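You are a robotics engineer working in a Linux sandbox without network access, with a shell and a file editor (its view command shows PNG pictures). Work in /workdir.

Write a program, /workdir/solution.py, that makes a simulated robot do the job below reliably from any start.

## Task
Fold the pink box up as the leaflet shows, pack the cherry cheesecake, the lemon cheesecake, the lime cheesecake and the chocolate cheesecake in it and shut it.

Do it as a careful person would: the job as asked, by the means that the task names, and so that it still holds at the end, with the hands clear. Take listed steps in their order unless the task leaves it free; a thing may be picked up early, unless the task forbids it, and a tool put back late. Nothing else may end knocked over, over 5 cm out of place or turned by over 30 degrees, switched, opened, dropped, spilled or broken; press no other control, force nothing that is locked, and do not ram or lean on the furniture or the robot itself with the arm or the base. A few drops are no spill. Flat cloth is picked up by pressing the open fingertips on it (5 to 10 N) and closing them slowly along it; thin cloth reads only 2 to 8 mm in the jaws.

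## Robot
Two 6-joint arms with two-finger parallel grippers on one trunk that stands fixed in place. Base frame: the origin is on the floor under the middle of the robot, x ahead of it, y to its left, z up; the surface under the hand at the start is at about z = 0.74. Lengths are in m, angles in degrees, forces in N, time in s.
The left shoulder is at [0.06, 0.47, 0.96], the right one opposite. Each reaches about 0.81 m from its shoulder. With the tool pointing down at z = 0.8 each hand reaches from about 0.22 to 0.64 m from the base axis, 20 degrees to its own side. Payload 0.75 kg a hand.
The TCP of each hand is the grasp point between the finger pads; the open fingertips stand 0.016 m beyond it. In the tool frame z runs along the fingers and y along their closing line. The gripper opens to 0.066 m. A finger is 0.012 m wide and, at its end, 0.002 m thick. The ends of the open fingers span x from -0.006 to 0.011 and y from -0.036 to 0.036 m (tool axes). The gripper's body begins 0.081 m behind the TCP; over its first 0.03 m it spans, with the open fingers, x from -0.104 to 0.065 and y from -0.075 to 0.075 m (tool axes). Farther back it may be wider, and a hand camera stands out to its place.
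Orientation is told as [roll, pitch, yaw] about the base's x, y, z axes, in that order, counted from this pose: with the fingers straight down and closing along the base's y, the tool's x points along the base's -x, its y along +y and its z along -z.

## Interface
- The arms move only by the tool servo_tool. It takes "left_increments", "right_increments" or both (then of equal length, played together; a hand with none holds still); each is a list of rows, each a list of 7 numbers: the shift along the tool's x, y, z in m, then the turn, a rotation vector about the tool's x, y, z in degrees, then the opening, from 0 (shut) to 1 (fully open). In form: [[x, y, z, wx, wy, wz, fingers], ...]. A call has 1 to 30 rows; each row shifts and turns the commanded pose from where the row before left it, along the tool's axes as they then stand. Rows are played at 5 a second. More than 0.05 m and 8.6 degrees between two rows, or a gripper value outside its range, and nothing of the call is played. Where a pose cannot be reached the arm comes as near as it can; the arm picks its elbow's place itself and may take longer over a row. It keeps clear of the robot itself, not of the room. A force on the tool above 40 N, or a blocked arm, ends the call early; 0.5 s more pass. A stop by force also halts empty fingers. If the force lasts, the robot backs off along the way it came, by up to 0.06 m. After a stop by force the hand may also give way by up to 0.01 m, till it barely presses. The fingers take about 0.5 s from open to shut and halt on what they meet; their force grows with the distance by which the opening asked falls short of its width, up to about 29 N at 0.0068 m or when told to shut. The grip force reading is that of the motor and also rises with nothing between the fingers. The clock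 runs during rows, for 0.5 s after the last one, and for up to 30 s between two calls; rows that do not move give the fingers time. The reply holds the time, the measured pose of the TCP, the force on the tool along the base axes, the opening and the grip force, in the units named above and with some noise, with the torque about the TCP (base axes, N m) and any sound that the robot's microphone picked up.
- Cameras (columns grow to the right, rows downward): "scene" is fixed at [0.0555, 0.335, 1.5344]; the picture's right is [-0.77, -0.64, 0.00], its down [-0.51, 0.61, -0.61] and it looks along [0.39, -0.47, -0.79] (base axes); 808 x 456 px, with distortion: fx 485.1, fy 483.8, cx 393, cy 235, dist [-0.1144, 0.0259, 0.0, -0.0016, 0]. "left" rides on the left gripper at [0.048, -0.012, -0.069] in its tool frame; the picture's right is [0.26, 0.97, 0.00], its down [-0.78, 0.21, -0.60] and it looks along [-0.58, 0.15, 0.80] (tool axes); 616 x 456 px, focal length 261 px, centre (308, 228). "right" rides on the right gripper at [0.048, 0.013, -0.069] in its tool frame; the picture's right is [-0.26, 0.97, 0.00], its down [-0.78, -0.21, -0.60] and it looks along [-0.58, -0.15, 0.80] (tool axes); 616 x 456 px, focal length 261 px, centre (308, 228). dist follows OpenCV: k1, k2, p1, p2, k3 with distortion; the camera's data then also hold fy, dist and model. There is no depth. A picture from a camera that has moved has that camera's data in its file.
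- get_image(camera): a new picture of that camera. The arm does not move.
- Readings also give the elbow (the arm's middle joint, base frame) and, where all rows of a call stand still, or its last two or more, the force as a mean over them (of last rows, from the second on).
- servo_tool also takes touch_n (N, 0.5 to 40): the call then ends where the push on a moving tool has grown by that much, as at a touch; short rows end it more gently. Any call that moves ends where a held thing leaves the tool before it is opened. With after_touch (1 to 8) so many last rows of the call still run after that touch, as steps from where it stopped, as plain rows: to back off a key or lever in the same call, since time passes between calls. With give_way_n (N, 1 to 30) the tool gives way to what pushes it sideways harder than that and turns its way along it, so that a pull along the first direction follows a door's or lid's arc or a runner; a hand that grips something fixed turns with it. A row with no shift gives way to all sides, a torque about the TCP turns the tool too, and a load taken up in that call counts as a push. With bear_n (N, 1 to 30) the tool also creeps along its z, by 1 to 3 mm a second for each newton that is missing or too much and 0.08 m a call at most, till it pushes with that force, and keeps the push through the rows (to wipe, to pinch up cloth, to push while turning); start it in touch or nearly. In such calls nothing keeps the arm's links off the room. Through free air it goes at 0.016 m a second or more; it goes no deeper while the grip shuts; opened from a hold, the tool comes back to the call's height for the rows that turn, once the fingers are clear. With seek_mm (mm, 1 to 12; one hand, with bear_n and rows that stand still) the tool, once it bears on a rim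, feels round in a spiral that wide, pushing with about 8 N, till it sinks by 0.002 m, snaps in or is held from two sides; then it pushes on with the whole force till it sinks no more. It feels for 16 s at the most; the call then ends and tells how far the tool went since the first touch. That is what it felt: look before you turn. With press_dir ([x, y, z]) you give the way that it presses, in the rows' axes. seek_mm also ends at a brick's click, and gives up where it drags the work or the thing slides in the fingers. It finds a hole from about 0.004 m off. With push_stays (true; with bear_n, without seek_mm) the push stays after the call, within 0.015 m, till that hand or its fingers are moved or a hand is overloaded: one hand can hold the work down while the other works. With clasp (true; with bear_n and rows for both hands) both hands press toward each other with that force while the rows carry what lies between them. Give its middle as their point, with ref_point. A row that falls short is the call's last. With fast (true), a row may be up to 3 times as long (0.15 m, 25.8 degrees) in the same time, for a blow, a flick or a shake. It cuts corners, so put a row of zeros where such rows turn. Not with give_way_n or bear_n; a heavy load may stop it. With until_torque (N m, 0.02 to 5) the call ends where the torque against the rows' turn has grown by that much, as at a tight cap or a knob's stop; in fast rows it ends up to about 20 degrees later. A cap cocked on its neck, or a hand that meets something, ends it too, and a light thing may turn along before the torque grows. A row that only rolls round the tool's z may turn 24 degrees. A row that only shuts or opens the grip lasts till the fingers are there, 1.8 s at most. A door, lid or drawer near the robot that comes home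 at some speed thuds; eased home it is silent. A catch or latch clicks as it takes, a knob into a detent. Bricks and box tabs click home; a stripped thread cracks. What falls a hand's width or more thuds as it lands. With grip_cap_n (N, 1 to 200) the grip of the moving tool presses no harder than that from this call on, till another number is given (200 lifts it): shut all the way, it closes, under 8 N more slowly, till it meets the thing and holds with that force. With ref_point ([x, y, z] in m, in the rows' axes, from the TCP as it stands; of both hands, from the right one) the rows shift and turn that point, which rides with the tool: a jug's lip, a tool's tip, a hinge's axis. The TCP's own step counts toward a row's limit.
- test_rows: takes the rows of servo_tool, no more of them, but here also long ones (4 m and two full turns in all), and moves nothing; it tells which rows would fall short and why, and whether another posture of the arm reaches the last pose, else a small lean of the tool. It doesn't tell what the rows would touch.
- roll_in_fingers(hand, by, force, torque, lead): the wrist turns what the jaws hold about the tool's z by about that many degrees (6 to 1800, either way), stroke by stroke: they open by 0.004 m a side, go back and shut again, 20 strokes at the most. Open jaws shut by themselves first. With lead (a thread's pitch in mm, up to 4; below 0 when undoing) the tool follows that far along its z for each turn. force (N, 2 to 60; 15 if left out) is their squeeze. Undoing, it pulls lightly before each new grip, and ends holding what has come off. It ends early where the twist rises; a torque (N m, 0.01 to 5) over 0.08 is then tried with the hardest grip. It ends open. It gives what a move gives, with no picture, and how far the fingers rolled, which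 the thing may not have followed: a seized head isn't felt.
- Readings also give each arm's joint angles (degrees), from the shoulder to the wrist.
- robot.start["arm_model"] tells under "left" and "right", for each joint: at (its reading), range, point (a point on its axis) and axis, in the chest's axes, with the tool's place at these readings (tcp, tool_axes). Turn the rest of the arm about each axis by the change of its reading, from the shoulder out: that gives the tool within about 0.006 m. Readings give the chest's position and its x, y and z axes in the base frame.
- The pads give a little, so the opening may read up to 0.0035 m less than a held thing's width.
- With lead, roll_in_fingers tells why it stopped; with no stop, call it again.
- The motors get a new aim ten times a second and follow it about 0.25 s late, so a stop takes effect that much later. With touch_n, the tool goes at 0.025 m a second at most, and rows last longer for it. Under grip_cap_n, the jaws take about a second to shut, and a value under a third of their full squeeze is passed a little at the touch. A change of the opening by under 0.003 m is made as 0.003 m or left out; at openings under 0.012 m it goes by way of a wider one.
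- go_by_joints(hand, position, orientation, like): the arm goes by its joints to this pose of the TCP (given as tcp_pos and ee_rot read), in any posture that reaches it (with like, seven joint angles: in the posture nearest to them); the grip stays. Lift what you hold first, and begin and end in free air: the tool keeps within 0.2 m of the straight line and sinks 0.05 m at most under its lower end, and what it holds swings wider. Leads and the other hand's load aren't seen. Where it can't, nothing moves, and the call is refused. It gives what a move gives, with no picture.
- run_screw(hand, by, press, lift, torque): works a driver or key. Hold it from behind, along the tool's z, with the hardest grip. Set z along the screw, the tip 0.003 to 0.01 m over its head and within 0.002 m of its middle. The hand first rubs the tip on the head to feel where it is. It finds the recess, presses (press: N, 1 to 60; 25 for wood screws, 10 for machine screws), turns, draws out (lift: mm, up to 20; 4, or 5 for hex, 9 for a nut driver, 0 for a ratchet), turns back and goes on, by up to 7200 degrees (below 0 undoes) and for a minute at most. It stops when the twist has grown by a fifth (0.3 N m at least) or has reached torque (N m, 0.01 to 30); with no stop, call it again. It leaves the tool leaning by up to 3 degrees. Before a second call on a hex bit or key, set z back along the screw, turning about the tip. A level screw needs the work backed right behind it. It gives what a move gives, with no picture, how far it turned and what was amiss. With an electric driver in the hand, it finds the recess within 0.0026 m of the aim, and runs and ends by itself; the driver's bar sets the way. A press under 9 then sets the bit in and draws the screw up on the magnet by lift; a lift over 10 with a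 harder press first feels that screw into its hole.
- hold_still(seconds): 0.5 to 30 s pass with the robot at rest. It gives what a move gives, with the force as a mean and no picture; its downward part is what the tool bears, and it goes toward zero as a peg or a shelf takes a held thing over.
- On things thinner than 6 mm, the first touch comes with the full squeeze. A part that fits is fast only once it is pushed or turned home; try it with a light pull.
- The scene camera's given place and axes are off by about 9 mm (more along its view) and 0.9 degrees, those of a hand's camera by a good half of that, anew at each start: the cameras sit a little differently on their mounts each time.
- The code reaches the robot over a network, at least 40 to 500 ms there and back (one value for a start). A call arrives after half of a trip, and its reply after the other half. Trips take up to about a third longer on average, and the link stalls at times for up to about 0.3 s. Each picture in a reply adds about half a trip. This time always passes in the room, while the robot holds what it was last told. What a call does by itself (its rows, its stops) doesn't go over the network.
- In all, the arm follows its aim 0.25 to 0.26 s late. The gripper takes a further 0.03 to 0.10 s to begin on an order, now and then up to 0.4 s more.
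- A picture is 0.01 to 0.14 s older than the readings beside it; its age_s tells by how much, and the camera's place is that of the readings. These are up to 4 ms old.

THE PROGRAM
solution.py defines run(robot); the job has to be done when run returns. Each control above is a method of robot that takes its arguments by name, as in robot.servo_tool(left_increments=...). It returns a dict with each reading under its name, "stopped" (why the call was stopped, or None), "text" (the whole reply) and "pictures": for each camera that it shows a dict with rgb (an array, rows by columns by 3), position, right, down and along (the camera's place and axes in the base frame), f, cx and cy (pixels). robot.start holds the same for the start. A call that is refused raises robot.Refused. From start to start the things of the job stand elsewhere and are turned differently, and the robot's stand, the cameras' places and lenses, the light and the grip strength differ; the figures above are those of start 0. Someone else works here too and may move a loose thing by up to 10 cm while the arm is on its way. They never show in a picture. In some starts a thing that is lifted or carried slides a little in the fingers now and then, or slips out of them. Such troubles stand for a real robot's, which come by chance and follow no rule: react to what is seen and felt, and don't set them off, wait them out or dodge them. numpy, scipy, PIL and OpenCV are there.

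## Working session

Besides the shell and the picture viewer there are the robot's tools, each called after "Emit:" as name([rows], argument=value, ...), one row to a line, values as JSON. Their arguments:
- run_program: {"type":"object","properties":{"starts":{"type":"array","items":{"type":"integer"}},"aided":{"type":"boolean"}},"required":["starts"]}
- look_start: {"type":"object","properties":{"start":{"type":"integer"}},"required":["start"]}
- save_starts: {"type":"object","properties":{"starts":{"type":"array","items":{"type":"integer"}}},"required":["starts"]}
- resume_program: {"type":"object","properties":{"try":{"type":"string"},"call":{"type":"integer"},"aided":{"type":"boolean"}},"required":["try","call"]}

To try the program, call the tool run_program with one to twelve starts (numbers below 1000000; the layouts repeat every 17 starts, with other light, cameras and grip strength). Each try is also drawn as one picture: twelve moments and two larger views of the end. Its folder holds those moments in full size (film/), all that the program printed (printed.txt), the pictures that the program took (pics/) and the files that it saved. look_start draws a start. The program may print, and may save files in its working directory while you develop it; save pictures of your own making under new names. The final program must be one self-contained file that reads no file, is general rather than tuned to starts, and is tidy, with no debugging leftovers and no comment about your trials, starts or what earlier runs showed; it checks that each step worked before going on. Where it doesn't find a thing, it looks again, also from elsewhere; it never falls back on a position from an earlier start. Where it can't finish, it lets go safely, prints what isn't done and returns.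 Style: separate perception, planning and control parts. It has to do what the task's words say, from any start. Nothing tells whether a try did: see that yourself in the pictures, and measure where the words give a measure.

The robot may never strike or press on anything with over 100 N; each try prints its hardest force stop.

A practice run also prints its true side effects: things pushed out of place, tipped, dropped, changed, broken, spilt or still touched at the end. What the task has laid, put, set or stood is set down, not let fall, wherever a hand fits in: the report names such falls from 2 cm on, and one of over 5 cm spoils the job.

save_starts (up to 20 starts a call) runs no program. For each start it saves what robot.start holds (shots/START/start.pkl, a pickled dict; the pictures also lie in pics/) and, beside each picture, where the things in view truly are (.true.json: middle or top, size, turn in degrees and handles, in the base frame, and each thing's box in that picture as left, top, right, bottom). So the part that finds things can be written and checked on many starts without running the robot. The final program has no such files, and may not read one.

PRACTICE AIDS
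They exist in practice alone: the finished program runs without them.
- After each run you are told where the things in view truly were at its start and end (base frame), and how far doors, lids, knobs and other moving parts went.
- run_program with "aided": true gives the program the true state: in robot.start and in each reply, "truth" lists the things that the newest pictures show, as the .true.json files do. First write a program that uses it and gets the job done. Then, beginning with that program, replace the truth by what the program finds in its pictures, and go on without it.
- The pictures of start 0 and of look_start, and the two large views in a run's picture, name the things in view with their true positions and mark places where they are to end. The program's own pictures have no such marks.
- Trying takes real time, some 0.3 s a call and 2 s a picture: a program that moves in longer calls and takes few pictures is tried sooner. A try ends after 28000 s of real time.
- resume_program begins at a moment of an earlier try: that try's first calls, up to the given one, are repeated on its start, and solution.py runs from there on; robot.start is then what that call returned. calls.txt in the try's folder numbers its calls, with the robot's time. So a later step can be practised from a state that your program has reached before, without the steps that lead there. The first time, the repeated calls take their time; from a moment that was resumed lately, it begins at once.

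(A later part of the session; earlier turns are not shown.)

Emit:
run_program(starts=[306,310,312,313,315,316,317,318,319,322])

```text
start 306: the program ran to its end; ended at 1185 s after 472 calls; force stops 0; side effects: none; picture: runs/072_start306/film.png
truly, at the start (base frame, m): pink box middle [0.458, -0.188, 0.741], turned 162.0 degrees; cherry cheesecake middle [0.305, 0.167, 0.762], turned -110.0 degrees; pink box inside top [0.457, -0.19, 0.743], turned 162.0 degrees; lemon cheesecake middle [0.381, 0.14, 0.762], turned -60.0 degrees; lime cheesecake middle [0.456, 0.114, 0.762], turned -10.0 degrees; chocolate cheesecake middle [0.532, 0.087, 0.762], turned 40.0 degrees; cake board middle [0.418, 0.127, 0.745], turned -110.0 degrees; pink box right front ear middle [0.39, -0.055, 0.741], turned to -0.0 degrees (shut 90.0, open 0.0); pink box inner wall middle [0.508, -0.037, 0.741], turned to 0.0 degrees (shut 90.0, open 0.0); pink box right side middle [0.357, -0.155, 0.741], turned to -0.0 degrees (shut 90.0, open 0.0); pink box wall top middle [0.499, -0.063, 0.741], turned to -0.0 degrees (shut 90.0, open 0.0); pink box right back ear middle [0.325, -0.253, 0.741], turned to 0.0 degrees (shut 90.0, open 0.0); pink box front wall middle [0.491, -0.09, 0.741], turned to -0.0 degrees (shut 90.0, open 0.0); pink box back wall middle [0.425, -0.287, 0.741], turned to -0.0 degrees (shut 90.0, open 0.0); pink box right lid wing middle [0.302, -0.353, 0.741], turned to 0.0 degrees (shut 90.0, open 0.0); cheesecloth middle [0.697, 0.195, 0.761], its own corners [[0.671, 0.182, 0.742], [0.653, 0.29, 0.765], [0.717, 0.218, 0.806], [0.768, 0.074, 0.741]], 23% lying open
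truly, at the end (base frame, m): cake board middle [0.418, 0.127, 0.745], turned -110.0 degrees; pink box wall top middle [0.32, -0.016, 0.791], turned to 89.2 degrees (shut 90.0, open 0.0); pink box front wall middle [0.32, -0.012, 0.766], turned to 89.5 degrees (shut 90.0, open 0.0); pink box inner wall middle [0.32, -0.019, 0.766], turned to 91.1 degrees (shut 90.0, open 0.0); pink box lid flap middle [0.321, -0.023, 0.771], turned to 86.6 degrees (shut 90.0, open 0.0); pink box back wall middle [0.334, -0.171, 0.766], turned to 87.9 degrees (shut 90.0, open 0.0); pink box lid middle [0.328, -0.098, 0.791], turned to 91.9 degrees (shut 90.0, open 0.0); pink box left side middle [0.409, -0.084, 0.766], turned to 89.2 degrees (shut 90.0, open 0.0); box leaflet middle [0.699, -0.257, 0.873], turned -95.0 degrees; pink box right lid wing middle [0.252, -0.102, 0.772], turned to 92.8 degrees (shut 90.0, open 0.0); pink box right side middle [0.246, -0.099, 0.766], turned to 89.2 degrees (shut 90.0, open 0.0); cheesecloth middle [0.697, 0.195, 0.761], its own corners [[0.671, 0.182, 0.742], [0.653, 0.29, 0.765], [0.717, 0.218, 0.806], [0.768, 0.074, 0.741]], 23% lying open
truly, parts that move: pink box right front ear turns from 90 (shut) to 0 (open) degrees: -0 at the start, -6.2 to 150.9 on the way, 89.6 at the end; pink box inner wall turns from 90 (shut) to 0 (open) degrees: 0 at the start, 0 to 124.9 on the way, 91.1 at the end; pink box right side turns from 90 (shut) to 0 (open) degrees: -0 at the start, -0 to 137.5 on the way, 89.2 at the end; pink box wall top turns from 90 (shut) to 0 (open) degrees: -0 at the start, -0.4 to 89.4 on the way, 89.2 at the end; pink box right back ear turns from 90 (shut) to 0 (open) degrees: 0 at the start, -6.2 to 155.3 on the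 way, 89.4 at the end; pink box front wall turns from 90 (shut) to 0 (open) degrees: -0 at the start, -2.3 to 90.5 on the way, 89.5 at the end; pink box back wall turns from 90 (shut) to 0 (open) degrees: -0 at the start, -2.7 to 90.5 on the way, 87.9 at the end; pink box right lid wing turns from 90 (shut) to 0 (open) degrees: 0 at the start, -0.3 to 155.5 on the way, 92.8 at the end
The box is folded, packed and shut.

start 310: the program ran to its end; ended at 1259 s after 442 calls; force stops 1, the hardest at 40 N; side effects: none; picture: runs/072_start310/film.png
truly, at the start (base frame, m): pink box middle [0.416, -0.178, 0.741], turned -168.0 degrees; cherry cheesecake middle [0.618, 0.057, 0.762], turned 82.0 degrees; pink box inside top [0.417, -0.18, 0.743], turned -168.0 degrees; lemon cheesecake middle [0.539, 0.068, 0.762], turned 132.0 degrees; lime cheesecake middle [0.459, 0.08, 0.762], turned -178.0 degrees; chocolate cheesecake middle [0.38, 0.091, 0.762], turned -128.0 degrees; pink box back wall middle [0.438, -0.28, 0.741], turned to -0.0 degrees (shut 90.0, open 0.0); pink box right side middle [0.312, -0.2, 0.741], turned to -0.0 degrees (shut 90.0, open 0.0); pink box right back ear middle [0.334, -0.301, 0.741], turned to 0.0 degrees (shut 90.0, open 0.0); pink box left side middle [0.52, -0.156, 0.741], turned to -0.0 degrees (shut 90.0, open 0.0); pink box left back ear middle [0.541, -0.257, 0.741], turned to 0.0 degrees (shut 90.0, open 0.0); pink box front wall middle [0.395, -0.077, 0.741], turned to -0.0 degrees (shut 90.0, open 0.0); pink box lid middle [0.458, -0.376, 0.741], turned to 0.0 degrees (shut 90.0, open 0.0); pink box right front ear middle [0.291, -0.097, 0.741], turned to -0.0 degrees (shut 90.0, open 0.0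); pink box right lid wing middle [0.365, -0.399, 0.741], turned to 0.0 degrees (shut 90.0, open 0.0); pink box wall top middle [0.389, -0.049, 0.741], turned to -0.0 degrees (shut 90.0, open 0.0)
truly, at the end (base frame, m): pink box middle [0.368, -0.094, 0.742], turned -177.0 degrees; cherry cheesecake middle [0.618, 0.057, 0.762], turned 82.0 degrees; pink box inside top [0.368, -0.095, 0.743], turned -177.0 degrees; lemon cheesecake middle [0.539, 0.068, 0.762], turned 132.0 degrees; lime cheesecake middle [0.459, 0.08, 0.762], turned -178.0 degrees; chocolate cheesecake middle [0.38, 0.091, 0.762], turned -128.0 degrees; pink box wall top middle [0.362, 0.014, 0.785], turned to 40.0 degrees (shut 90.0, open 0.0); pink box inner wall middle [0.363, -0.01, 0.792], turned to 75.3 degrees (shut 90.0, open 0.0); pink box front wall middle [0.363, 0.0, 0.761], turned to 53.9 degrees (shut 90.0, open 0.0); cake board middle [0.499, 0.074, 0.745], turned 82.0 degrees; pink box left front ear middle [0.418, -0.012, 0.768], turned to 84.3 degrees (shut 90.0, open 0.0); pink box right front ear middle [0.309, -0.019, 0.768], turned to 85.7 degrees (shut 90.0, open 0.0); pink box lid middle [0.379, -0.296, 0.741], turned to 0.2 degrees (shut 90.0, open 0.0); pink box lid flap middle [0.384, -0.389, 0.742], turned to 0.5 degrees (shut 90.0, open 0.0); pink box left lid wing middle [0.475, -0.293, 0.742], turned to 0.3 degrees (shut 90.0, open 0.0); pink box left back ear middle [0.428, -0.166, 0.768], turned to 89.3 degrees (shut 90.0, open 0.0)
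truly, parts that move: pink box back wall turns from 90 (shut) to 0 (open) degrees: -0 at the start, -3 to 3.1 on the way, -0.2 at the end; pink box right side turns from 90 (shut) to 0 (open) degrees: -0 at the start, -0 to 139.3 on the way, 85.3 at the end; pink box right back ear turns from 90 (shut) to 0 (open) degrees: 0 at the start, -9.7 to 154.4 on the way, 89.1 at the end; pink box left side turns from 90 (shut) to 0 (open) degrees: -0 at the start, -0 to 135.1 on the way, 85.6 at the end; pink box left back ear turns from 90 (shut) to 0 (open) degrees: 0 at the start, -1.6 to 152.9 on the way, 89.3 at the end; pink box front wall turns from 90 (shut) to 0 (open) degrees: -0 at the start, -2.3 to 91.4 on the way, 53.9 at the end; pink box lid turns from 90 (shut) to 0 (open) degrees: 0 at the start, -0.4 to 0.2 on the way, 0.2 at the end; pink box right front ear turns from 90 (shut) to 0 (open) degrees: -0 at the start, -9.8 to 149.7 on the way, 85.7 at the end
roll the inner wall over the ears: the tabs did not click
roll the inner wall over the ears: the tabs did not click
roll the inner wall over the ears: the tabs did not click
roll the inner wall over the ears: the tabs did not click
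roll the inner wall over the ears: the tabs did not click
roll the inner wall over the ears: stopped in row 9 (left hand): the force on the tool passed its limit at 40 N (the readings are from after the stop); the commanded pose is now the measured one
roll the inner wall over the ears: the tabs did not click
roll the inner wall over the ears: the tabs did not click
Not done: roll the inner wall over the ears; raise the back wall; fold the wings and the flap; pack the cherry cheesecake; pack the lemon cheesecake; pack the lime cheesecake; pack the chocolate cheesecake; shut the box

start 312: the program ran to its end; ended at 1354 s after 518 calls; force stops 0; side effects: none; picture: runs/072_start312/film.png
truly, at the start (base frame, m): pink box middle [0.414, -0.237, 0.741], turned 155.0 degrees; cherry cheesecake middle [0.317, 0.057, 0.762], turned -78.0 degrees; pink box inside top [0.413, -0.238, 0.743], turned 155.0 degrees; lemon cheesecake middle [0.395, 0.073, 0.762], turned -28.0 degrees; lime cheesecake middle [0.473, 0.09, 0.762], turned 22.0 degrees; chocolate cheesecake middle [0.551, 0.107, 0.762], turned 72.0 degrees; cake board middle [0.434, 0.082, 0.745], turned -78.0 degrees; pink box right side middle [0.318, -0.192, 0.741], turned to -0.0 degrees (shut 90.0, open 0.0); pink box right front ear middle [0.362, -0.097, 0.741], turned to -0.0 degrees (shut 90.0, open 0.0); pink box front wall middle [0.458, -0.142, 0.741], turned to -0.0 degrees (shut 90.0, open 0.0); pink box wall top middle [0.469, -0.117, 0.741], turned to -0.0 degrees (shut 90.0, open 0.0); pink box inner wall middle [0.481, -0.092, 0.741], turned to 0.0 degrees (shut 90.0, open 0.0); pink box right back ear middle [0.275, -0.286, 0.741], turned to 0.0 degrees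 (shut 90.0, open 0.0); pink box back wall middle [0.371, -0.331, 0.741], turned to -0.0 degrees (shut 90.0, open 0.0); pink box left side middle [0.51, -0.281, 0.741], turned to -0.0 degrees (shut 90.0, open 0.0); pink box left front ear middle [0.554, -0.186, 0.741], turned to -0.0 degrees (shut 90.0, open 0.0)
truly, at the end (base frame, m): cake board middle [0.434, 0.082, 0.745], turned -78.0 degrees; pink box wall top middle [0.321, -0.019, 0.791], turned to 86.8 degrees (shut 90.0, open 0.0); pink box front wall middle [0.321, -0.016, 0.766], turned to 89.5 degrees (shut 90.0, open 0.0); pink box lid flap middle [0.321, -0.027, 0.773], turned to 86.5 degrees (shut 90.0, open 0.0); pink box inner wall middle [0.321, -0.023, 0.767], turned to 93.7 degrees (shut 90.0, open 0.0); pink box back wall middle [0.33, -0.175, 0.766], turned to 87.4 degrees (shut 90.0, open 0.0); pink box lid middle [0.326, -0.102, 0.792], turned to 91.7 degrees (shut 90.0, open 0.0); pink box left side middle [0.407, -0.091, 0.766], turned to 89.1 degrees (shut 90.0, open 0.0); pink box right lid wing middle [0.249, -0.103, 0.773], turned to 92.6 degrees (shut 90.0, open 0.0); pink box right side middle [0.243, -0.1, 0.766], turned to 89.1 degrees (shut 90.0, open 0.0); box leaflet middle [0.714, -0.302, 0.873], turned -94.0 degrees; cheesecloth middle [0.697, 0.145, 0.761], its own corners [[0.671, 0.132, 0.742], [0.653, 0.24, 0.765], [0.716, 0.169, 0.806], [0.768, 0.024, 0.741]], 23% lying open
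truly, parts that move: pink box right side turns from 90 (shut) to 0 (open) degrees: -0 at the start, -0 to 136.5 on the way, 89.1 at the end; pink box right front ear turns from 90 (shut) to 0 (open) degrees: -0 at the start, -4 to 150 on the way, 89.6 at the end; pink box front wall turns from 90 (shut) to 0 (open) degrees: -0 at the start, -1.2 to 91.4 on the way, 89.5 at the end; pink box wall top turns from 90 (shut) to 0 (open) degrees: -0 at the start, -4.9 to 96.8 on the way, 86.8 at the end; pink box inner wall turns from 90 (shut) to 0 (open) degrees: 0 at the start, 0 to 131.5 on the way, 93.7 at the end; pink box right back ear turns from 90 (shut) to 0 (open) degrees: 0 at the start, -4 to 153.7 on the way, 89.4 at the end; pink box back wall turns from 90 (shut) to 0 (open) degrees: -0 at the start, -2.6 to 90.5 on the way, 87.4 at the end; pink box left side turns from 90 (shut) to 0 (open) degrees: -0 at the start, -0 to 135.5 on the way, 89.1 at the end
roll the inner wall over the ears: the tabs did not click
The box is folded, packed and shut.

start 313: the program ran to its end; ended at 1236 s after 471 calls; force stops 0; side effects: none; picture: runs/072_start313/film.png
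truly, at the start (base frame, m): pink box middle [0.418, -0.184, 0.741], turned 168.0 degrees; cherry cheesecake middle [0.28, 0.096, 0.762], turned -80.0 degrees; pink box inside top [0.418, -0.186, 0.743], turned 168.0 degrees; lemon cheesecake middle [0.359, 0.109, 0.762], turned -30.0 degrees; lime cheesecake middle [0.438, 0.123, 0.762], turned 20.0 degrees; chocolate cheesecake middle [0.517, 0.136, 0.762], turned 70.0 degrees; cake board middle [0.398, 0.116, 0.745], turned -80.0 degrees; pink box right side middle [0.315, -0.162, 0.741], turned to -0.0 degrees (shut 90.0, open 0.0); pink box right front ear middle [0.337, -0.059, 0.741], turned to -0.0 degrees (shut 90.0, open 0.0); pink box right back ear middle [0.293, -0.263, 0.741], turned to 0.0 degrees (shut 90.0, open 0.0); pink box front wall middle [0.44, -0.083, 0.741], turned to -0.0 degrees (shut 90.0, open 0.0); pink box wall top middle [0.446, -0.056, 0.741], turned to -0.0 degrees (shut 90.0, open 0.0); pink box back wall middle [0.396, -0.286, 0.741], turned to -0.0 degrees (shut 90.0, open 0.0); pink box inner wall middle [0.452, -0.029, 0.741], turned to 0.0 degrees (shut 90.0, open 0.0); pink box left side middle [0.522, -0.207, 0.741], turned to -0.0 degrees (shut 90.0, open 0.0); pink box left front ear middle [0.544, -0.104, 0.741], turned to -0.0 degrees (shut 90.0, open 0.0)
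truly, at the end (base frame, m): cake board middle [0.398, 0.116, 0.745], turned -80.0 degrees; pink box wall top middle [0.323, -0.016, 0.791], turned to 86.1 degrees (shut 90.0, open 0.0); pink box front wall middle [0.323, -0.012, 0.766], turned to 89.5 degrees (shut 90.0, open 0.0); pink box lid flap middle [0.323, -0.023, 0.773], turned to 86.4 degrees (shut 90.0, open 0.0); pink box inner wall middle [0.323, -0.019, 0.767], turned to 94.3 degrees (shut 90.0, open 0.0); pink box back wall middle [0.33, -0.172, 0.766], turned to 87.4 degrees (shut 90.0, open 0.0); pink box lid middle [0.327, -0.099, 0.792], turned to 91.8 degrees (shut 90.0, open 0.0); pink box left side middle [0.408, -0.088, 0.766], turned to 89.1 degrees (shut 90.0, open 0.0); pink box right lid wing middle [0.251, -0.099, 0.773], turned to 92.7 degrees (shut 90.0, open 0.0); pink box right side middle [0.245, -0.095, 0.766], turned to 89.3 degrees (shut 90.0, open 0.0); box leaflet middle [0.702, -0.244, 0.873], turned -111.0 degrees; cheesecloth middle [0.697, 0.195, 0.761], its own corners [[0.671, 0.182, 0.742], [0.653, 0.29, 0.765], [0.717, 0.218, 0.806], [0.768, 0.074, 0.741]], 23% lying open
truly, parts that move: pink box right side turns from 90 (shut) to 0 (open) degrees: -0 at the start, -0 to 137 on the way, 89.3 at the end; pink box right front ear turns from 90 (shut) to 0 (open) degrees: -0 at the start, -5.2 to 150.8 on the way, 89.6 at the end; pink box right back ear turns from 90 (shut) to 0 (open) degrees: 0 at the start, -5.1 to 153.5 on the way, 89.4 at the end; pink box front wall turns from 90 (shut) to 0 (open) degrees: -0 at the start, -0.7 to 92.7 on the way, 89.5 at the end; pink box wall top turns from 90 (shut) to 0 (open) degrees: -0 at the start, -0.3 to 86.3 on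 the way, 86.1 at the end; pink box back wall turns from 90 (shut) to 0 (open) degrees: -0 at the start, -2.1 to 90.5 on the way, 87.4 at the end; pink box inner wall turns from 90 (shut) to 0 (open) degrees: 0 at the start, 0 to 139.8 on the way, 94.3 at the end; pink box left side turns from 90 (shut) to 0 (open) degrees: -0 at the start, -0 to 127.8 on the way, 89.1 at the end
pack the chocolate cheesecake: the cake is not where it was seen
The box is folded, packed and shut.

start 315: the program ran to its end; ended at 1198 s after 454 calls; force stops 0; side effects: none; picture: runs/072_start315/film.png
truly, at the start (base frame, m): pink box middle [0.382, -0.115, 0.741], turned 165.0 degrees; cherry cheesecake middle [0.353, 0.173, 0.762], turned -108.0 degrees; pink box inside top [0.381, -0.117, 0.743], turned 165.0 degrees; lemon cheesecake middle [0.429, 0.148, 0.762], turned -58.0 degrees; lime cheesecake middle [0.505, 0.123, 0.762], turned -8.0 degrees; chocolate cheesecake middle [0.581, 0.098, 0.762], turned 42.0 degrees; cake board middle [0.467, 0.136, 0.745], turned -108.0 degrees; pink box inner wall middle [0.422, 0.039, 0.741], turned to 0.0 degrees (shut 90.0, open 0.0); pink box wall top middle [0.415, 0.012, 0.741], turned to -0.0 degrees (shut 90.0, open 0.0); pink box right front ear middle [0.306, 0.013, 0.741], turned to -0.0 degrees (shut 90.0, open 0.0); pink box front wall middle [0.408, -0.015, 0.741], turned to -0.0 degrees (shut 90.0, open 0.0); pink box right side middle [0.279, -0.088, 0.741], turned to -0.0 degrees (shut 90.0, open 0.0); pink box back wall middle [0.356, -0.216, 0.741], turned to -0.0 degrees (shut 90.0, open 0.0); pink box right back ear middle [0.253, -0.188, 0.741], turned to 0.0 degrees (shut 90.0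, open 0.0); pink box left side middle [0.485, -0.142, 0.741], turned to -0.0 degrees (shut 90.0, open 0.0); pink box left front ear middle [0.511, -0.041, 0.741], turned to -0.0 degrees (shut 90.0, open 0.0)
truly, at the end (base frame, m): cake board middle [0.467, 0.136, 0.745], turned -108.0 degrees; pink box wall top middle [0.316, -0.022, 0.791], turned to 87.4 degrees (shut 90.0, open 0.0); pink box front wall middle [0.316, -0.019, 0.766], turned to 89.5 degrees (shut 90.0, open 0.0); pink box inner wall middle [0.316, -0.025, 0.767], turned to 93.1 degrees (shut 90.0, open 0.0); pink box lid flap middle [0.316, -0.03, 0.771], turned to 85.9 degrees (shut 90.0, open 0.0); pink box back wall middle [0.325, -0.178, 0.766], turned to 87.4 degrees (shut 90.0, open 0.0); pink box lid middle [0.321, -0.105, 0.791], turned to 92.4 degrees (shut 90.0, open 0.0); pink box left side middle [0.402, -0.093, 0.766], turned to 89.2 degrees (shut 90.0, open 0.0); pink box right lid wing middle [0.244, -0.106, 0.772], turned to 91.8 degrees (shut 90.0, open 0.0); pink box right side middle [0.238, -0.103, 0.766], turned to 89.2 degrees (shut 90.0, open 0.0); box leaflet middle [0.74, -0.263, 0.873], turned -98.0 degrees; cheesecloth middle [0.747, 0.195, 0.761], its own corners [[0.721, 0.182, 0.742], [0.703, 0.29, 0.765], [0.767, 0.218, 0.806], [0.818, 0.074, 0.741]], 23% lying open
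truly, parts that move: pink box inner wall turns from 90 (shut) to 0 (open) degrees: 0 at the start, 0 to 123.2 on the way, 93.1 at the end; pink box wall top turns from 90 (shut) to 0 (open) degrees: -0 at the start, -0.4 to 87.4 on the way, 87.4 at the end; pink box right front ear turns from 90 (shut) to 0 (open) degrees: -0 at the start, -4.2 to 151.1 on the way, 89.6 at the end; pink box front wall turns from 90 (shut) to 0 (open) degrees: -0 at the start, -0.9 to 90.6 on the way, 89.5 at the end; pink box right side turns from 90 (shut) to 0 (open) degrees: -0 at the start, -0 to 136.6 on the way, 89.2 at the end; pink box back wall turns from 90 (shut) to 0 (open) degrees: -0 at the start, -2.1 to 90.5 on the way, 87.4 at the end; pink box right back ear turns from 90 (shut) to 0 (open) degrees: 0 at the start, -4.2 to 154.7 on the way, 89.4 at the end; pink box left side turns from 90 (shut) to 0 (open) degrees: -0 at the start, -0 to 136.1 on the way, 89.2 at the end
The box is folded, packed and shut.

start 316: the program ran to its end; ended at 1691 s after 643 calls; force stops 0; side effects: none; picture: runs/072_start316/film.png
truly, at the start (base frame, m): pink box middle [0.397, -0.239, 0.741], turned 168.0 degrees; cherry cheesecake middle [0.517, 0.116, 0.762], turned 114.0 degrees; pink box inside top [0.397, -0.241, 0.743], turned 168.0 degrees; lemon cheesecake middle [0.443, 0.084, 0.762], turned 164.0 degrees; lime cheesecake middle [0.37, 0.051, 0.762], turned -146.0 degrees; chocolate cheesecake middle [0.297, 0.019, 0.762], turned -96.0 degrees; pink box back wall middle [0.375, -0.341, 0.741], turned to -0.0 degrees (shut 90.0, open 0.0); pink box left side middle [0.501, -0.261, 0.741], turned to -0.0 degrees (shut 90.0, open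 0.0); pink box right side middle [0.293, -0.217, 0.741], turned to -0.0 degrees (shut 90.0, open 0.0); pink box front wall middle [0.419, -0.138, 0.741], turned to -0.0 degrees (shut 90.0, open 0.0); cake board middle [0.407, 0.068, 0.745], turned 114.0 degrees; pink box wall top middle [0.425, -0.11, 0.741], turned to -0.0 degrees (shut 90.0, open 0.0); pink box left back ear middle [0.479, -0.362, 0.741], turned to 0.0 degrees (shut 90.0, open 0.0); pink box right back ear middle [0.272, -0.318, 0.741], turned to 0.0 degrees (shut 90.0, open 0.0); pink box left front ear middle [0.523, -0.159, 0.741], turned to -0.0 degrees (shut 90.0, open 0.0); pink box right front ear middle [0.315, -0.114, 0.741], turned to -0.0 degrees (shut 90.0, open 0.0)
truly, at the end (base frame, m): pink box middle [0.299, -0.13, 0.741], turned -177.0 degrees; cake board middle [0.407, 0.068, 0.745], turned 114.0 degrees; pink box back wall middle [0.303, -0.21, 0.766], turned to 87.4 degrees (shut 90.0, open 0.0); pink box wall top middle [0.296, -0.054, 0.791], turned to 86.2 degrees (shut 90.0, open 0.0); pink box left front ear middle [0.348, -0.051, 0.766], turned to 89.6 degrees (shut 90.0, open 0.0); pink box front wall middle [0.296, -0.05, 0.766], turned to 89.5 degrees (shut 90.0, open 0.0); pink box lid middle [0.3, -0.137, 0.792], turned to 91.7 degrees (shut 90.0, open 0.0); pink box inner wall middle [0.296, -0.057, 0.767], turned to 94.3 degrees (shut 90.0, open 0.0); pink box lid flap middle [0.296, -0.062, 0.773], turned to 86.5 degrees (shut 90.0, open 0.0); pink box left lid wing middle [0.376, -0.13, 0.773], turned to 92.4 degrees (shut 90.0, open 0.0); pink box left side middle [0.381, -0.126, 0.766], turned to 89.1 degrees (shut 90.0, open 0.0); box leaflet middle [0.707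, -0.361, 0.873], turned -81.0 degrees; pink box right lid wing middle [0.224, -0.137, 0.773], turned to 92.5 degrees (shut 90.0, open 0.0); pink box right side middle [0.218, -0.134, 0.766], turned to 89.1 degrees (shut 90.0, open 0.0); cheesecloth middle [0.697, 0.095, 0.761], its own corners [[0.671, 0.082, 0.742], [0.653, 0.19, 0.765], [0.717, 0.118, 0.806], [0.768, -0.026, 0.741]], 23% lying open
truly, parts that move: pink box back wall turns from 90 (shut) to 0 (open) degrees: -0 at the start, -1.6 to 90.5 on the way, 87.4 at the end; pink box left side turns from 90 (shut) to 0 (open) degrees: -0 at the start, -0 to 134.1 on the way, 89.1 at the end; pink box right side turns from 90 (shut) to 0 (open) degrees: -0 at the start, -0 to 137.6 on the way, 89.1 at the end; pink box front wall turns from 90 (shut) to 0 (open) degrees: -0 at the start, -1.7 to 90.6 on the way, 89.5 at the end; pink box wall top turns from 90 (shut) to 0 (open) degrees: -0 at the start, -0.3 to 86.3 on the way, 86.2 at the end; pink box left back ear turns from 90 (shut) to 0 (open) degrees: 0 at the start, -0.1 to 153 on the way, 89.4 at the end; pink box right back ear turns from 90 (shut) to 0 (open) degrees: 0 at the start, -6.2 to 154.4 on the way, 89.4 at the end; pink box left front ear turns from 90 (shut) to 0 (open) degrees: -0 at the start, -1.7 to 147.3 on the way, 89.6 at the end
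pack the chocolate cheesecake: the cake is not where it was seen
pack the chocolate cheesecake: the cake is not where it was seen
pack the chocolate cheesecake: the cake is not where it was seen
The box is folded, packed and shut.

start 317: the program ran to its end; ended at 1179 s after 439 calls; force stops 0; side effects: none; picture: runs/072_start317/film.png
truly, at the start (base frame, m): pink box middle [0.373, -0.142, 0.741], turned -179.0 degrees; cherry cheesecake middle [0.301, 0.18, 0.762], turned -97.0 degrees; pink box inside top [0.373, -0.144, 0.743], turned -179.0 degrees; lemon cheesecake middle [0.381, 0.171, 0.762], turned -47.0 degrees; lime cheesecake middle [0.46, 0.161, 0.762], turned 3.0 degrees; chocolate cheesecake middle [0.539, 0.152, 0.762], turned 53.0 degrees; pink box right front ear middle [0.264, -0.04, 0.741], turned to -0.0 degrees (shut 90.0, open 0.0); pink box right side middle [0.267, -0.145, 0.741], turned to -0.0 degrees (shut 90.0, open 0.0); pink box front wall middle [0.37, -0.039, 0.741], turned to -0.0 degrees (shut 90.0, open 0.0); pink box wall top middle [0.37, -0.011, 0.741], turned to -0.0 degrees (shut 90.0, open 0.0); pink box inner wall middle [0.369, 0.017, 0.741], turned to 0.0 degrees (shut 90.0, open 0.0); cake board middle [0.42, 0.166, 0.745], turned -97.0 degrees; pink box right back ear middle [0.27, -0.248, 0.741], turned to 0.0 degrees (shut 90.0, open 0.0); pink box left front ear middle [0.476, -0.035, 0.741], turned to -0.0 degrees (shut 90.0, open 0.0); pink box back wall middle [0.376, -0.246, 0.741], turned to -0.0 degrees (shut 90.0, open 0.0); pink box left side middle [0.479, -0.14, 0.741], turned to -0.0 degrees (shut 90.0, open 0.0)
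truly, at the end (base frame, m): cake board middle [0.42, 0.166, 0.745], turned -97.0 degrees; pink box wall top middle [0.322, -0.013, 0.791], turned to 87.0 degrees (shut 90.0, open 0.0); pink box front wall middle [0.322, -0.01, 0.766], turned to 89.5 degrees (shut 90.0, open 0.0); pink box lid flap middle [0.323, -0.021, 0.773], turned to 86.5 degrees (shut 90.0, open 0.0); pink box inner wall middle [0.322, -0.016, 0.767], turned to 93.5 degrees (shut 90.0, open 0.0); pink box back wall middle [0.33, -0.169, 0.766], turned to 87.4 degrees (shut 90.0, open 0.0); pink box lid middle [0.326, -0.096, 0.792], turned to 91.7 degrees (shut 90.0, open 0.0); pink box left side middle [0.408, -0.085, 0.766], turned to 89.1 degrees (shut 90.0, open 0.0); pink box right lid wing middle [0.25, -0.097, 0.773], turned to 92.7 degrees (shut 90.0, open 0.0); pink box right side middle [0.244, -0.093, 0.766], turned to 89.1 degrees (shut 90.0, open 0.0); cheesecloth middle [0.697, 0.195, 0.761], its own corners [[0.671, 0.182, 0.742], [0.653, 0.29, 0.765], [0.717, 0.218, 0.806], [0.768, 0.074, 0.741]], 23% lying open; box leaflet middle [0.712, -0.181, 0.873], turned -82.0 degrees
truly, parts that move: pink box right front ear turns from 90 (shut) to 0 (open) degrees: -0 at the start, -3.6 to 150.8 on the way, 89.6 at the end; pink box right side turns from 90 (shut) to 0 (open) degrees: -0 at the start, -0 to 136.3 on the way, 89.1 at the end; pink box front wall turns from 90 (shut) to 0 (open) degrees: -0 at the start, -1.5 to 90.6 on the way, 89.5 at the end; pink box wall top turns from 90 (shut) to 0 (open) degrees: -0 at the start, -0.4 to 87.1 on the way, 87 at the end; pink box inner wall turns from 90 (shut) to 0 (open) degrees: 0 at the start, 0 to 131.1 on the way, 93.5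 at the end; pink box right back ear turns from 90 (shut) to 0 (open) degrees: 0 at the start, -3.6 to 154.1 on the way, 89.4 at the end; pink box left front ear turns from 90 (shut) to 0 (open) degrees: -0 at the start, -1.9 to 146 on the way, 89.6 at the end; pink box back wall turns from 90 (shut) to 0 (open) degrees: -0 at the start, -2.2 to 90.5 on the way, 87.4 at the end
The box is folded, packed and shut.

start 318: the program ran to its end; ended at 1099 s after 375 calls; force stops 1, the hardest at 40 N; side effects: none; picture: runs/072_start318/film.png
truly, at the start (base frame, m): pink box middle [0.522, -0.201, 0.741], turned 168.0 degrees; cherry cheesecake middle [0.381, 0.143, 0.762], turned -97.0 degrees; pink box inside top [0.521, -0.203, 0.743], turned 168.0 degrees; lemon cheesecake middle [0.46, 0.134, 0.762], turned -47.0 degrees; lime cheesecake middle [0.54, 0.125, 0.762], turned 3.0 degrees; chocolate cheesecake middle [0.619, 0.116, 0.762], turned 53.0 degrees; cake board middle [0.5, 0.13, 0.745], turned -97.0 degrees; pink box right side middle [0.418, -0.18, 0.741], turned to -0.0 degrees (shut 90.0, open 0.0); pink box right back ear middle [0.397, -0.281, 0.741], turned to 0.0 degrees (shut 90.0, open 0.0); pink box right front ear middle [0.439, -0.077, 0.741], turned to -0.0 degrees (shut 90.0, open 0.0); pink box front wall middle [0.543, -0.1, 0.741], turned to -0.0 degrees (shut 90.0, open 0.0); pink box back wall middle [0.501, -0.303, 0.741], turned to -0.0 degrees (shut 90.0, open 0.0); pink box right lid wing middle [0.387, -0.383, 0.741], turned to 0.0 degrees (shut 90.0, open 0.0); pink box wall top middle [0.548, -0.072, 0.741], turned to -0.0 degrees (shut 90.0, open 0.0); pink box inner wall middle [0.554,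 -0.045, 0.741], turned to 0.0 degrees (shut 90.0, open 0.0); pink box lid middle [0.481, -0.399, 0.741], turned to 0.0 degrees (shut 90.0, open 0.0)
truly, at the end (base frame, m): pink box middle [0.367, -0.184, 0.742], turned -176.0 degrees; cherry cheesecake middle [0.381, 0.143, 0.762], turned -97.0 degrees; pink box inside top [0.367, -0.186, 0.743], turned -176.0 degrees; lemon cheesecake middle [0.46, 0.134, 0.762], turned -47.0 degrees; lime cheesecake middle [0.54, 0.125, 0.762], turned 3.0 degrees; chocolate cheesecake middle [0.619, 0.116, 0.762], turned 53.0 degrees; cake board middle [0.5, 0.13, 0.745], turned -97.0 degrees; pink box left back ear middle [0.438, -0.256, 0.775], turned to 89.0 degrees (shut 90.0, open 0.0); pink box right back ear middle [0.306, -0.264, 0.775], turned to 89.5 degrees (shut 90.0, open 0.0); pink box back wall middle [0.373, -0.288, 0.742], turned to -0.1 degrees (shut 90.0, open 0.0); pink box lid middle [0.38, -0.386, 0.742], turned to 0.1 degrees (shut 90.0, open 0.0); pink box left lid wing middle [0.475, -0.383, 0.742], turned to 0.4 degrees (shut 90.0, open 0.0); pink box left side middle [0.458, -0.178, 0.764], turned to 66.8 degrees (shut 90.0, open 0.0); pink box inner wall middle [0.361, -0.079, 0.806], turned to 61.8 degrees (shut 90.0, open 0.0); pink box right lid wing middle [0.284, -0.395, 0.742], turned to 0.6 degrees (shut 90.0, open 0.0); pink box wall top middle [0.36, -0.071, 0.781], turned to 4.0 degrees (shut 90.0, open 0.0)
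truly, parts that move: pink box right side turns from 90 (shut) to 0 (open) degrees: -0 at the start, -0 to 137 on the way, 66.5 at the end; pink box right back ear turns from 90 (shut) to 0 (open) degrees: 0 at the start, -5.1 to 154.6 on the way, 89.5 at the end; pink box right front ear turns from 90 (shut) to 0 (open) degrees: -0 at the start, -5.1 to 152.6 on the way, 90.6 at the end; pink box front wall turns from 90 (shut) to 0 (open) degrees: -0 at the start, -0.5 to 109.5 on the way, 48.8 at the end; pink box back wall turns from 90 (shut) to 0 (open) degrees: -0 at the start, -1.2 to 0.6 on the way, -0.1 at the end; pink box right lid wing turns from 90 (shut) to 0 (open) degrees: 0 at the start, 0 to 0.6 on the way, 0.6 at the end; pink box wall top turns from 90 (shut) to 0 (open) degrees: -0 at the start, -0.4 to 14.7 on the way, 4 at the end; pink box inner wall turns from 90 (shut) to 0 (open) degrees: 0 at the start, 0 to 105.2 on the way, 61.8 at the end
roll the inner wall over the ears: the tabs did not click
roll the inner wall over the ears: the box is not as it was last seen
roll the inner wall over the ears: the box is not as it was last seen
roll the inner wall over the ears: stopped in row 6 (left hand): the force on the tool passed its limit at 40 N (the readings are from after the stop); the commanded pose is now the measured one
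roll the inner wall over the ears: the tabs did not click
roll the inner wall over the ears: the tabs did not click
roll the inner wall over the ears: the tabs did not click
roll the inner wall over the ears: the tabs did not click
Not done: roll the inner wall over the ears; raise the back wall; fold the wings and the flap; pack the cherry cheesecake; pack the lemon cheesecake; pack the lime cheesecake; pack the chocolate cheesecake; shut the box

start 319: the program ran to its end; ended at 1366 s after 530 calls; force stops 0; side effects: none; picture: runs/072_start319/film.png
truly, at the start (base frame, m): pink box middle [0.401, -0.135, 0.741], turned 169.0 degrees; cherry cheesecake middle [0.565, 0.162, 0.762], turned 85.0 degrees; pink box inside top [0.401, -0.137, 0.743], turned 169.0 degrees; lemon cheesecake middle [0.485, 0.169, 0.762], turned 135.0 degrees; lime cheesecake middle [0.406, 0.177, 0.762], turned -175.0 degrees; chocolate cheesecake middle [0.326, 0.184, 0.762], turned -125.0 degrees; pink box right side middle [0.297, -0.114, 0.741], turned to -0.0 degrees (shut 90.0, open 0.0); pink box right front ear middle [0.317, -0.011, 0.741], turned to -0.0 degrees (shut 90.0, open 0.0); pink box front wall middle [0.421, -0.033, 0.741], turned to -0.0 degrees (shut 90.0, open 0.0); pink box right back ear middle [0.277, -0.216, 0.741], turned to 0.0 degrees (shut 90.0, open 0.0); pink box back wall middle [0.381, -0.237, 0.741], turned to -0.0 degrees (shut 90.0, open 0.0); pink box wall top middle [0.427, -0.006, 0.741], turned to -0.0 degrees (shut 90.0, open 0.0); pink box inner wall middle [0.432, 0.021, 0.741], turned to 0.0 degrees (shut 90.0, open 0.0); pink box left side middle [0.505, -0.155, 0.741], turned to -0.0 degrees (shut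 90.0, open 0.0); cake board middle [0.445, 0.173, 0.745], turned 85.0 degrees; pink box left front ear middle [0.525, -0.052, 0.741], turned to -0.0 degrees (shut 90.0, open 0.0)
truly, at the end (base frame, m): cake board middle [0.445, 0.173, 0.745], turned 85.0 degrees; pink box wall top middle [0.323, -0.02, 0.791], turned to 86.4 degrees (shut 90.0, open 0.0); pink box front wall middle [0.323, -0.016, 0.766], turned to 89.5 degrees (shut 90.0, open 0.0); pink box inner wall middle [0.324, -0.023, 0.767], turned to 94.1 degrees (shut 90.0, open 0.0); pink box lid flap middle [0.324, -0.027, 0.771], turned to 85.9 degrees (shut 90.0, open 0.0); pink box back wall middle [0.331, -0.176, 0.766], turned to 87.4 degrees (shut 90.0, open 0.0); pink box lid middle [0.327, -0.103, 0.791], turned to 92.3 degrees (shut 90.0, open 0.0); pink box left side middle [0.409, -0.092, 0.766], turned to 89.2 degrees (shut 90.0, open 0.0); box leaflet middle [0.677, -0.237, 0.873], turned -96.0 degrees; pink box right lid wing middle [0.251, -0.103, 0.772], turned to 91.7 degrees (shut 90.0, open 0.0); pink box right side middle [0.245, -0.099, 0.766], turned to 89.2 degrees (shut 90.0, open 0.0); cheesecloth middle [0.697, 0.195, 0.761], its own corners [[0.671, 0.182, 0.742], [0.653, 0.29, 0.765], [0.717, 0.218, 0.806], [0.768, 0.074, 0.741]], 23% lying open
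truly, parts that move: pink box right side turns from 90 (shut) to 0 (open) degrees: -0 at the start, -0 to 135.9 on the way, 89.2 at the end; pink box right front ear turns from 90 (shut) to 0 (open) degrees: -0 at the start, -3 to 151.1 on the way, 89.6 at the end; pink box front wall turns from 90 (shut) to 0 (open) degrees: -0 at the start, -2.5 to 90.6 on the way, 89.5 at the end; pink box right back ear turns from 90 (shut) to 0 (open) degrees: 0 at the start, -3 to 155.2 on the way, 89.4 at the end; pink box back wall turns from 90 (shut) to 0 (open) degrees: -0 at the start, -2.4 to 90.5 on the way, 87.4 at the end; pink box wall top turns from 90 (shut) to 0 (open) degrees: -0 at the start, -0.3 to 86.7 on the way, 86.4 at the end; pink box inner wall turns from 90 (shut) to 0 (open) degrees: 0 at the start, 0 to 136.4 on the way, 94.1 at the end; pink box left side turns from 90 (shut) to 0 (open) degrees: -0 at the start, -0 to 135.4 on the way, 89.2 at the end
roll the inner wall over the ears: the box is not as it was last seen
roll the inner wall over the ears: the box is not as it was last seen
roll the inner wall over the ears: the box is not as it was last seen
roll the inner wall over the ears: the box is not as it was last seen
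pack the chocolate cheesecake: the cake is not where it was seen
The box is folded, packed and shut.

start 322: the program ran to its end; ended at 1276 s after 468 calls; force stops 0; side effects: none; picture: runs/072_start322/film.png
truly, at the start (base frame, m): pink box middle [0.397, -0.145, 0.741], turned -174.0 degrees; cherry cheesecake middle [0.29, 0.126, 0.762], turned -87.0 degrees; pink box inside top [0.397, -0.146, 0.743], turned -174.0 degrees; lemon cheesecake middle [0.37, 0.13, 0.762], turned -37.0 degrees; lime cheesecake middle [0.45, 0.133, 0.762], turned 13.0 degrees; chocolate cheesecake middle [0.529, 0.137, 0.762], turned 63.0 degrees; pink box right side middle [0.292, -0.156, 0.741], turned to -0.0 degrees (shut 90.0, open 0.0); pink box front wall middle [0.386, -0.041, 0.741], turned to -0.0 degrees (shut 90.0, open 0.0); pink box back wall middle [0.408, -0.248, 0.741], turned to -0.0 degrees (shut 90.0, open 0.0); pink box left side middle [0.503, -0.133, 0.741], turned to -0.0 degrees (shut 90.0, open 0.0); pink box wall top middle [0.383, -0.014, 0.741], turned to -0.0 degrees (shut 90.0, open 0.0); pink box right front ear middle [0.281, -0.051, 0.741], turned to -0.0 degrees (shut 90.0, open 0.0); pink box right back ear middle [0.303, -0.258, 0.741], turned to 0.0 degrees (shut 90.0, open 0.0); pink box left front ear middle [0.491, -0.029, 0.741], turned to -0.0 degrees (shut 90.0, open 0.0); pink box left back ear middle [0.513, -0.236, 0.741], turned to 0.0 degrees (shut 90.0, open 0.0); pink box inner wall middle [0.38, 0.014, 0.741], turned to 0.0 degrees (shut 90.0, open 0.0)
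truly, at the end (base frame, m): pink box middle [0.32, -0.097, 0.741], turned -176.0 degrees; cake board middle [0.41, 0.132, 0.745], turned -87.0 degrees; pink box wall top middle [0.315, -0.021, 0.791], turned to 86.2 degrees (shut 90.0, open 0.0); pink box front wall middle [0.314, -0.018, 0.766], turned to 89.5 degrees (shut 90.0, open 0.0); pink box inner wall middle [0.315, -0.025, 0.767], turned to 94.3 degrees (shut 90.0, open 0.0); pink box lid flap middle [0.315, -0.029, 0.772], turned to 86.1 degrees (shut 90.0, open 0.0); pink box back wall middle [0.326, -0.177, 0.766], turned to 87.4 degrees (shut 90.0, open 0.0); pink box lid middle [0.321, -0.104, 0.791], turned to 92.1 degrees (shut 90.0, open 0.0); pink box left lid wing middle [0.396, -0.095, 0.772], turned to 92.6 degrees (shut 90.0, open 0.0); pink box left side middle [0.402, -0.091, 0.766], turned to 89.2 degrees (shut 90.0, open 0.0); pink box right side middle [0.239, -0.103, 0.766], turned to 89.2 degrees (shut 90.0, open 0.0); box leaflet middle [0.694, -0.194, 0.873], turned -105.0 degrees; cheesecloth middle [0.697, 0.195, 0.761], its own corners [[0.671, 0.182, 0.742], [0.653, 0.29, 0.765], [0.717, 0.218, 0.806], [0.768, 0.074, 0.741]], 23% lying open
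truly, parts that move: pink box right side turns from 90 (shut) to 0 (open) degrees: -0 at the start, -0 to 136.3 on the way, 89.2 at the end; pink box front wall turns from 90 (shut) to 0 (open) degrees: -0 at the start, -1.6 to 90.6 on the way, 89.5 at the end; pink box back wall turns from 90 (shut) to 0 (open) degrees: -0 at the start, -2.5 to 90.5 on the way, 87.4 at the end; pink box left side turns from 90 (shut) to 0 (open) degrees: -0 at the start, -0 to 135.2 on the way, 89.2 at the end; pink box wall top turns from 90 (shut) to 0 (open) degrees: -0 at the start, -0.4 to 86.3 on the way, 86.2 at the end; pink box right front ear turns from 90 (shut) to 0 (open) degrees: -0 at the start, -3.6 to 150.2 on the way, 89.6 at the end; pink box right back ear turns from 90 (shut) to 0 (open) degrees: 0 at the start, -3.6 to 154.9 on the way, 89.4 at the end; pink box left front ear turns from 90 (shut) to 0 (open) degrees: -0 at the start, -2.5 to 144.1 on the way, 89.6 at the end
The box is folded, packed and shut.
```

```bash
cd /workdir; ls runs/072_start310 runs/072_start310/pics | head -30; ls runs/072_start310/pics | wc -l; cat runs/072_start310/printed.txt; wc -l src/parts/*
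```

```text
runs/072_start310:
calls.txt
film
film.png
pics
printed.txt
solution.py

runs/072_start310/pics:
000_left.json
000_left.png
000_right.json
000_right.png
000_scene.json
000_scene.png
003_scene.json
003_scene.png
004_right.json
004_right.png
007_right.json
007_right.png
008_left.json
008_left.png
011_left.json
011_left.png
015_right.json
015_right.png
030_right.json
030_right.png
033_right.json
140
roll the inner wall over the ears: the tabs did not click
roll the inner wall over the ears: the tabs did not click
roll the inner wall over the ears: the tabs did not click
roll the inner wall over the ears: the tabs did not click
roll the inner wall over the ears: the tabs did not click
roll the inner wall over the ears: stopped in row 9 (left hand): the force on the tool passed its limit at 40 N (the readings are from after the stop); the commanded pose is now the measured one
roll the inner wall over the ears: the tabs did not click
roll the inner wall over the ears: the tabs did not click
Not done: roll the inner wall over the ears; raise the back wall; fold the wings and the flap; pack the cherry cheesecake; pack the lemon cheesecake; pack the lime cheesecake; pack the chocolate cheesecake; shut the box
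   350 src/parts/p1_models.py
   686 src/parts/p2_perception.py
   648 src/parts/p3_planning.py
   279 src/parts/p4_control.py
   743 src/parts/p5_job.py
  2706 total
```

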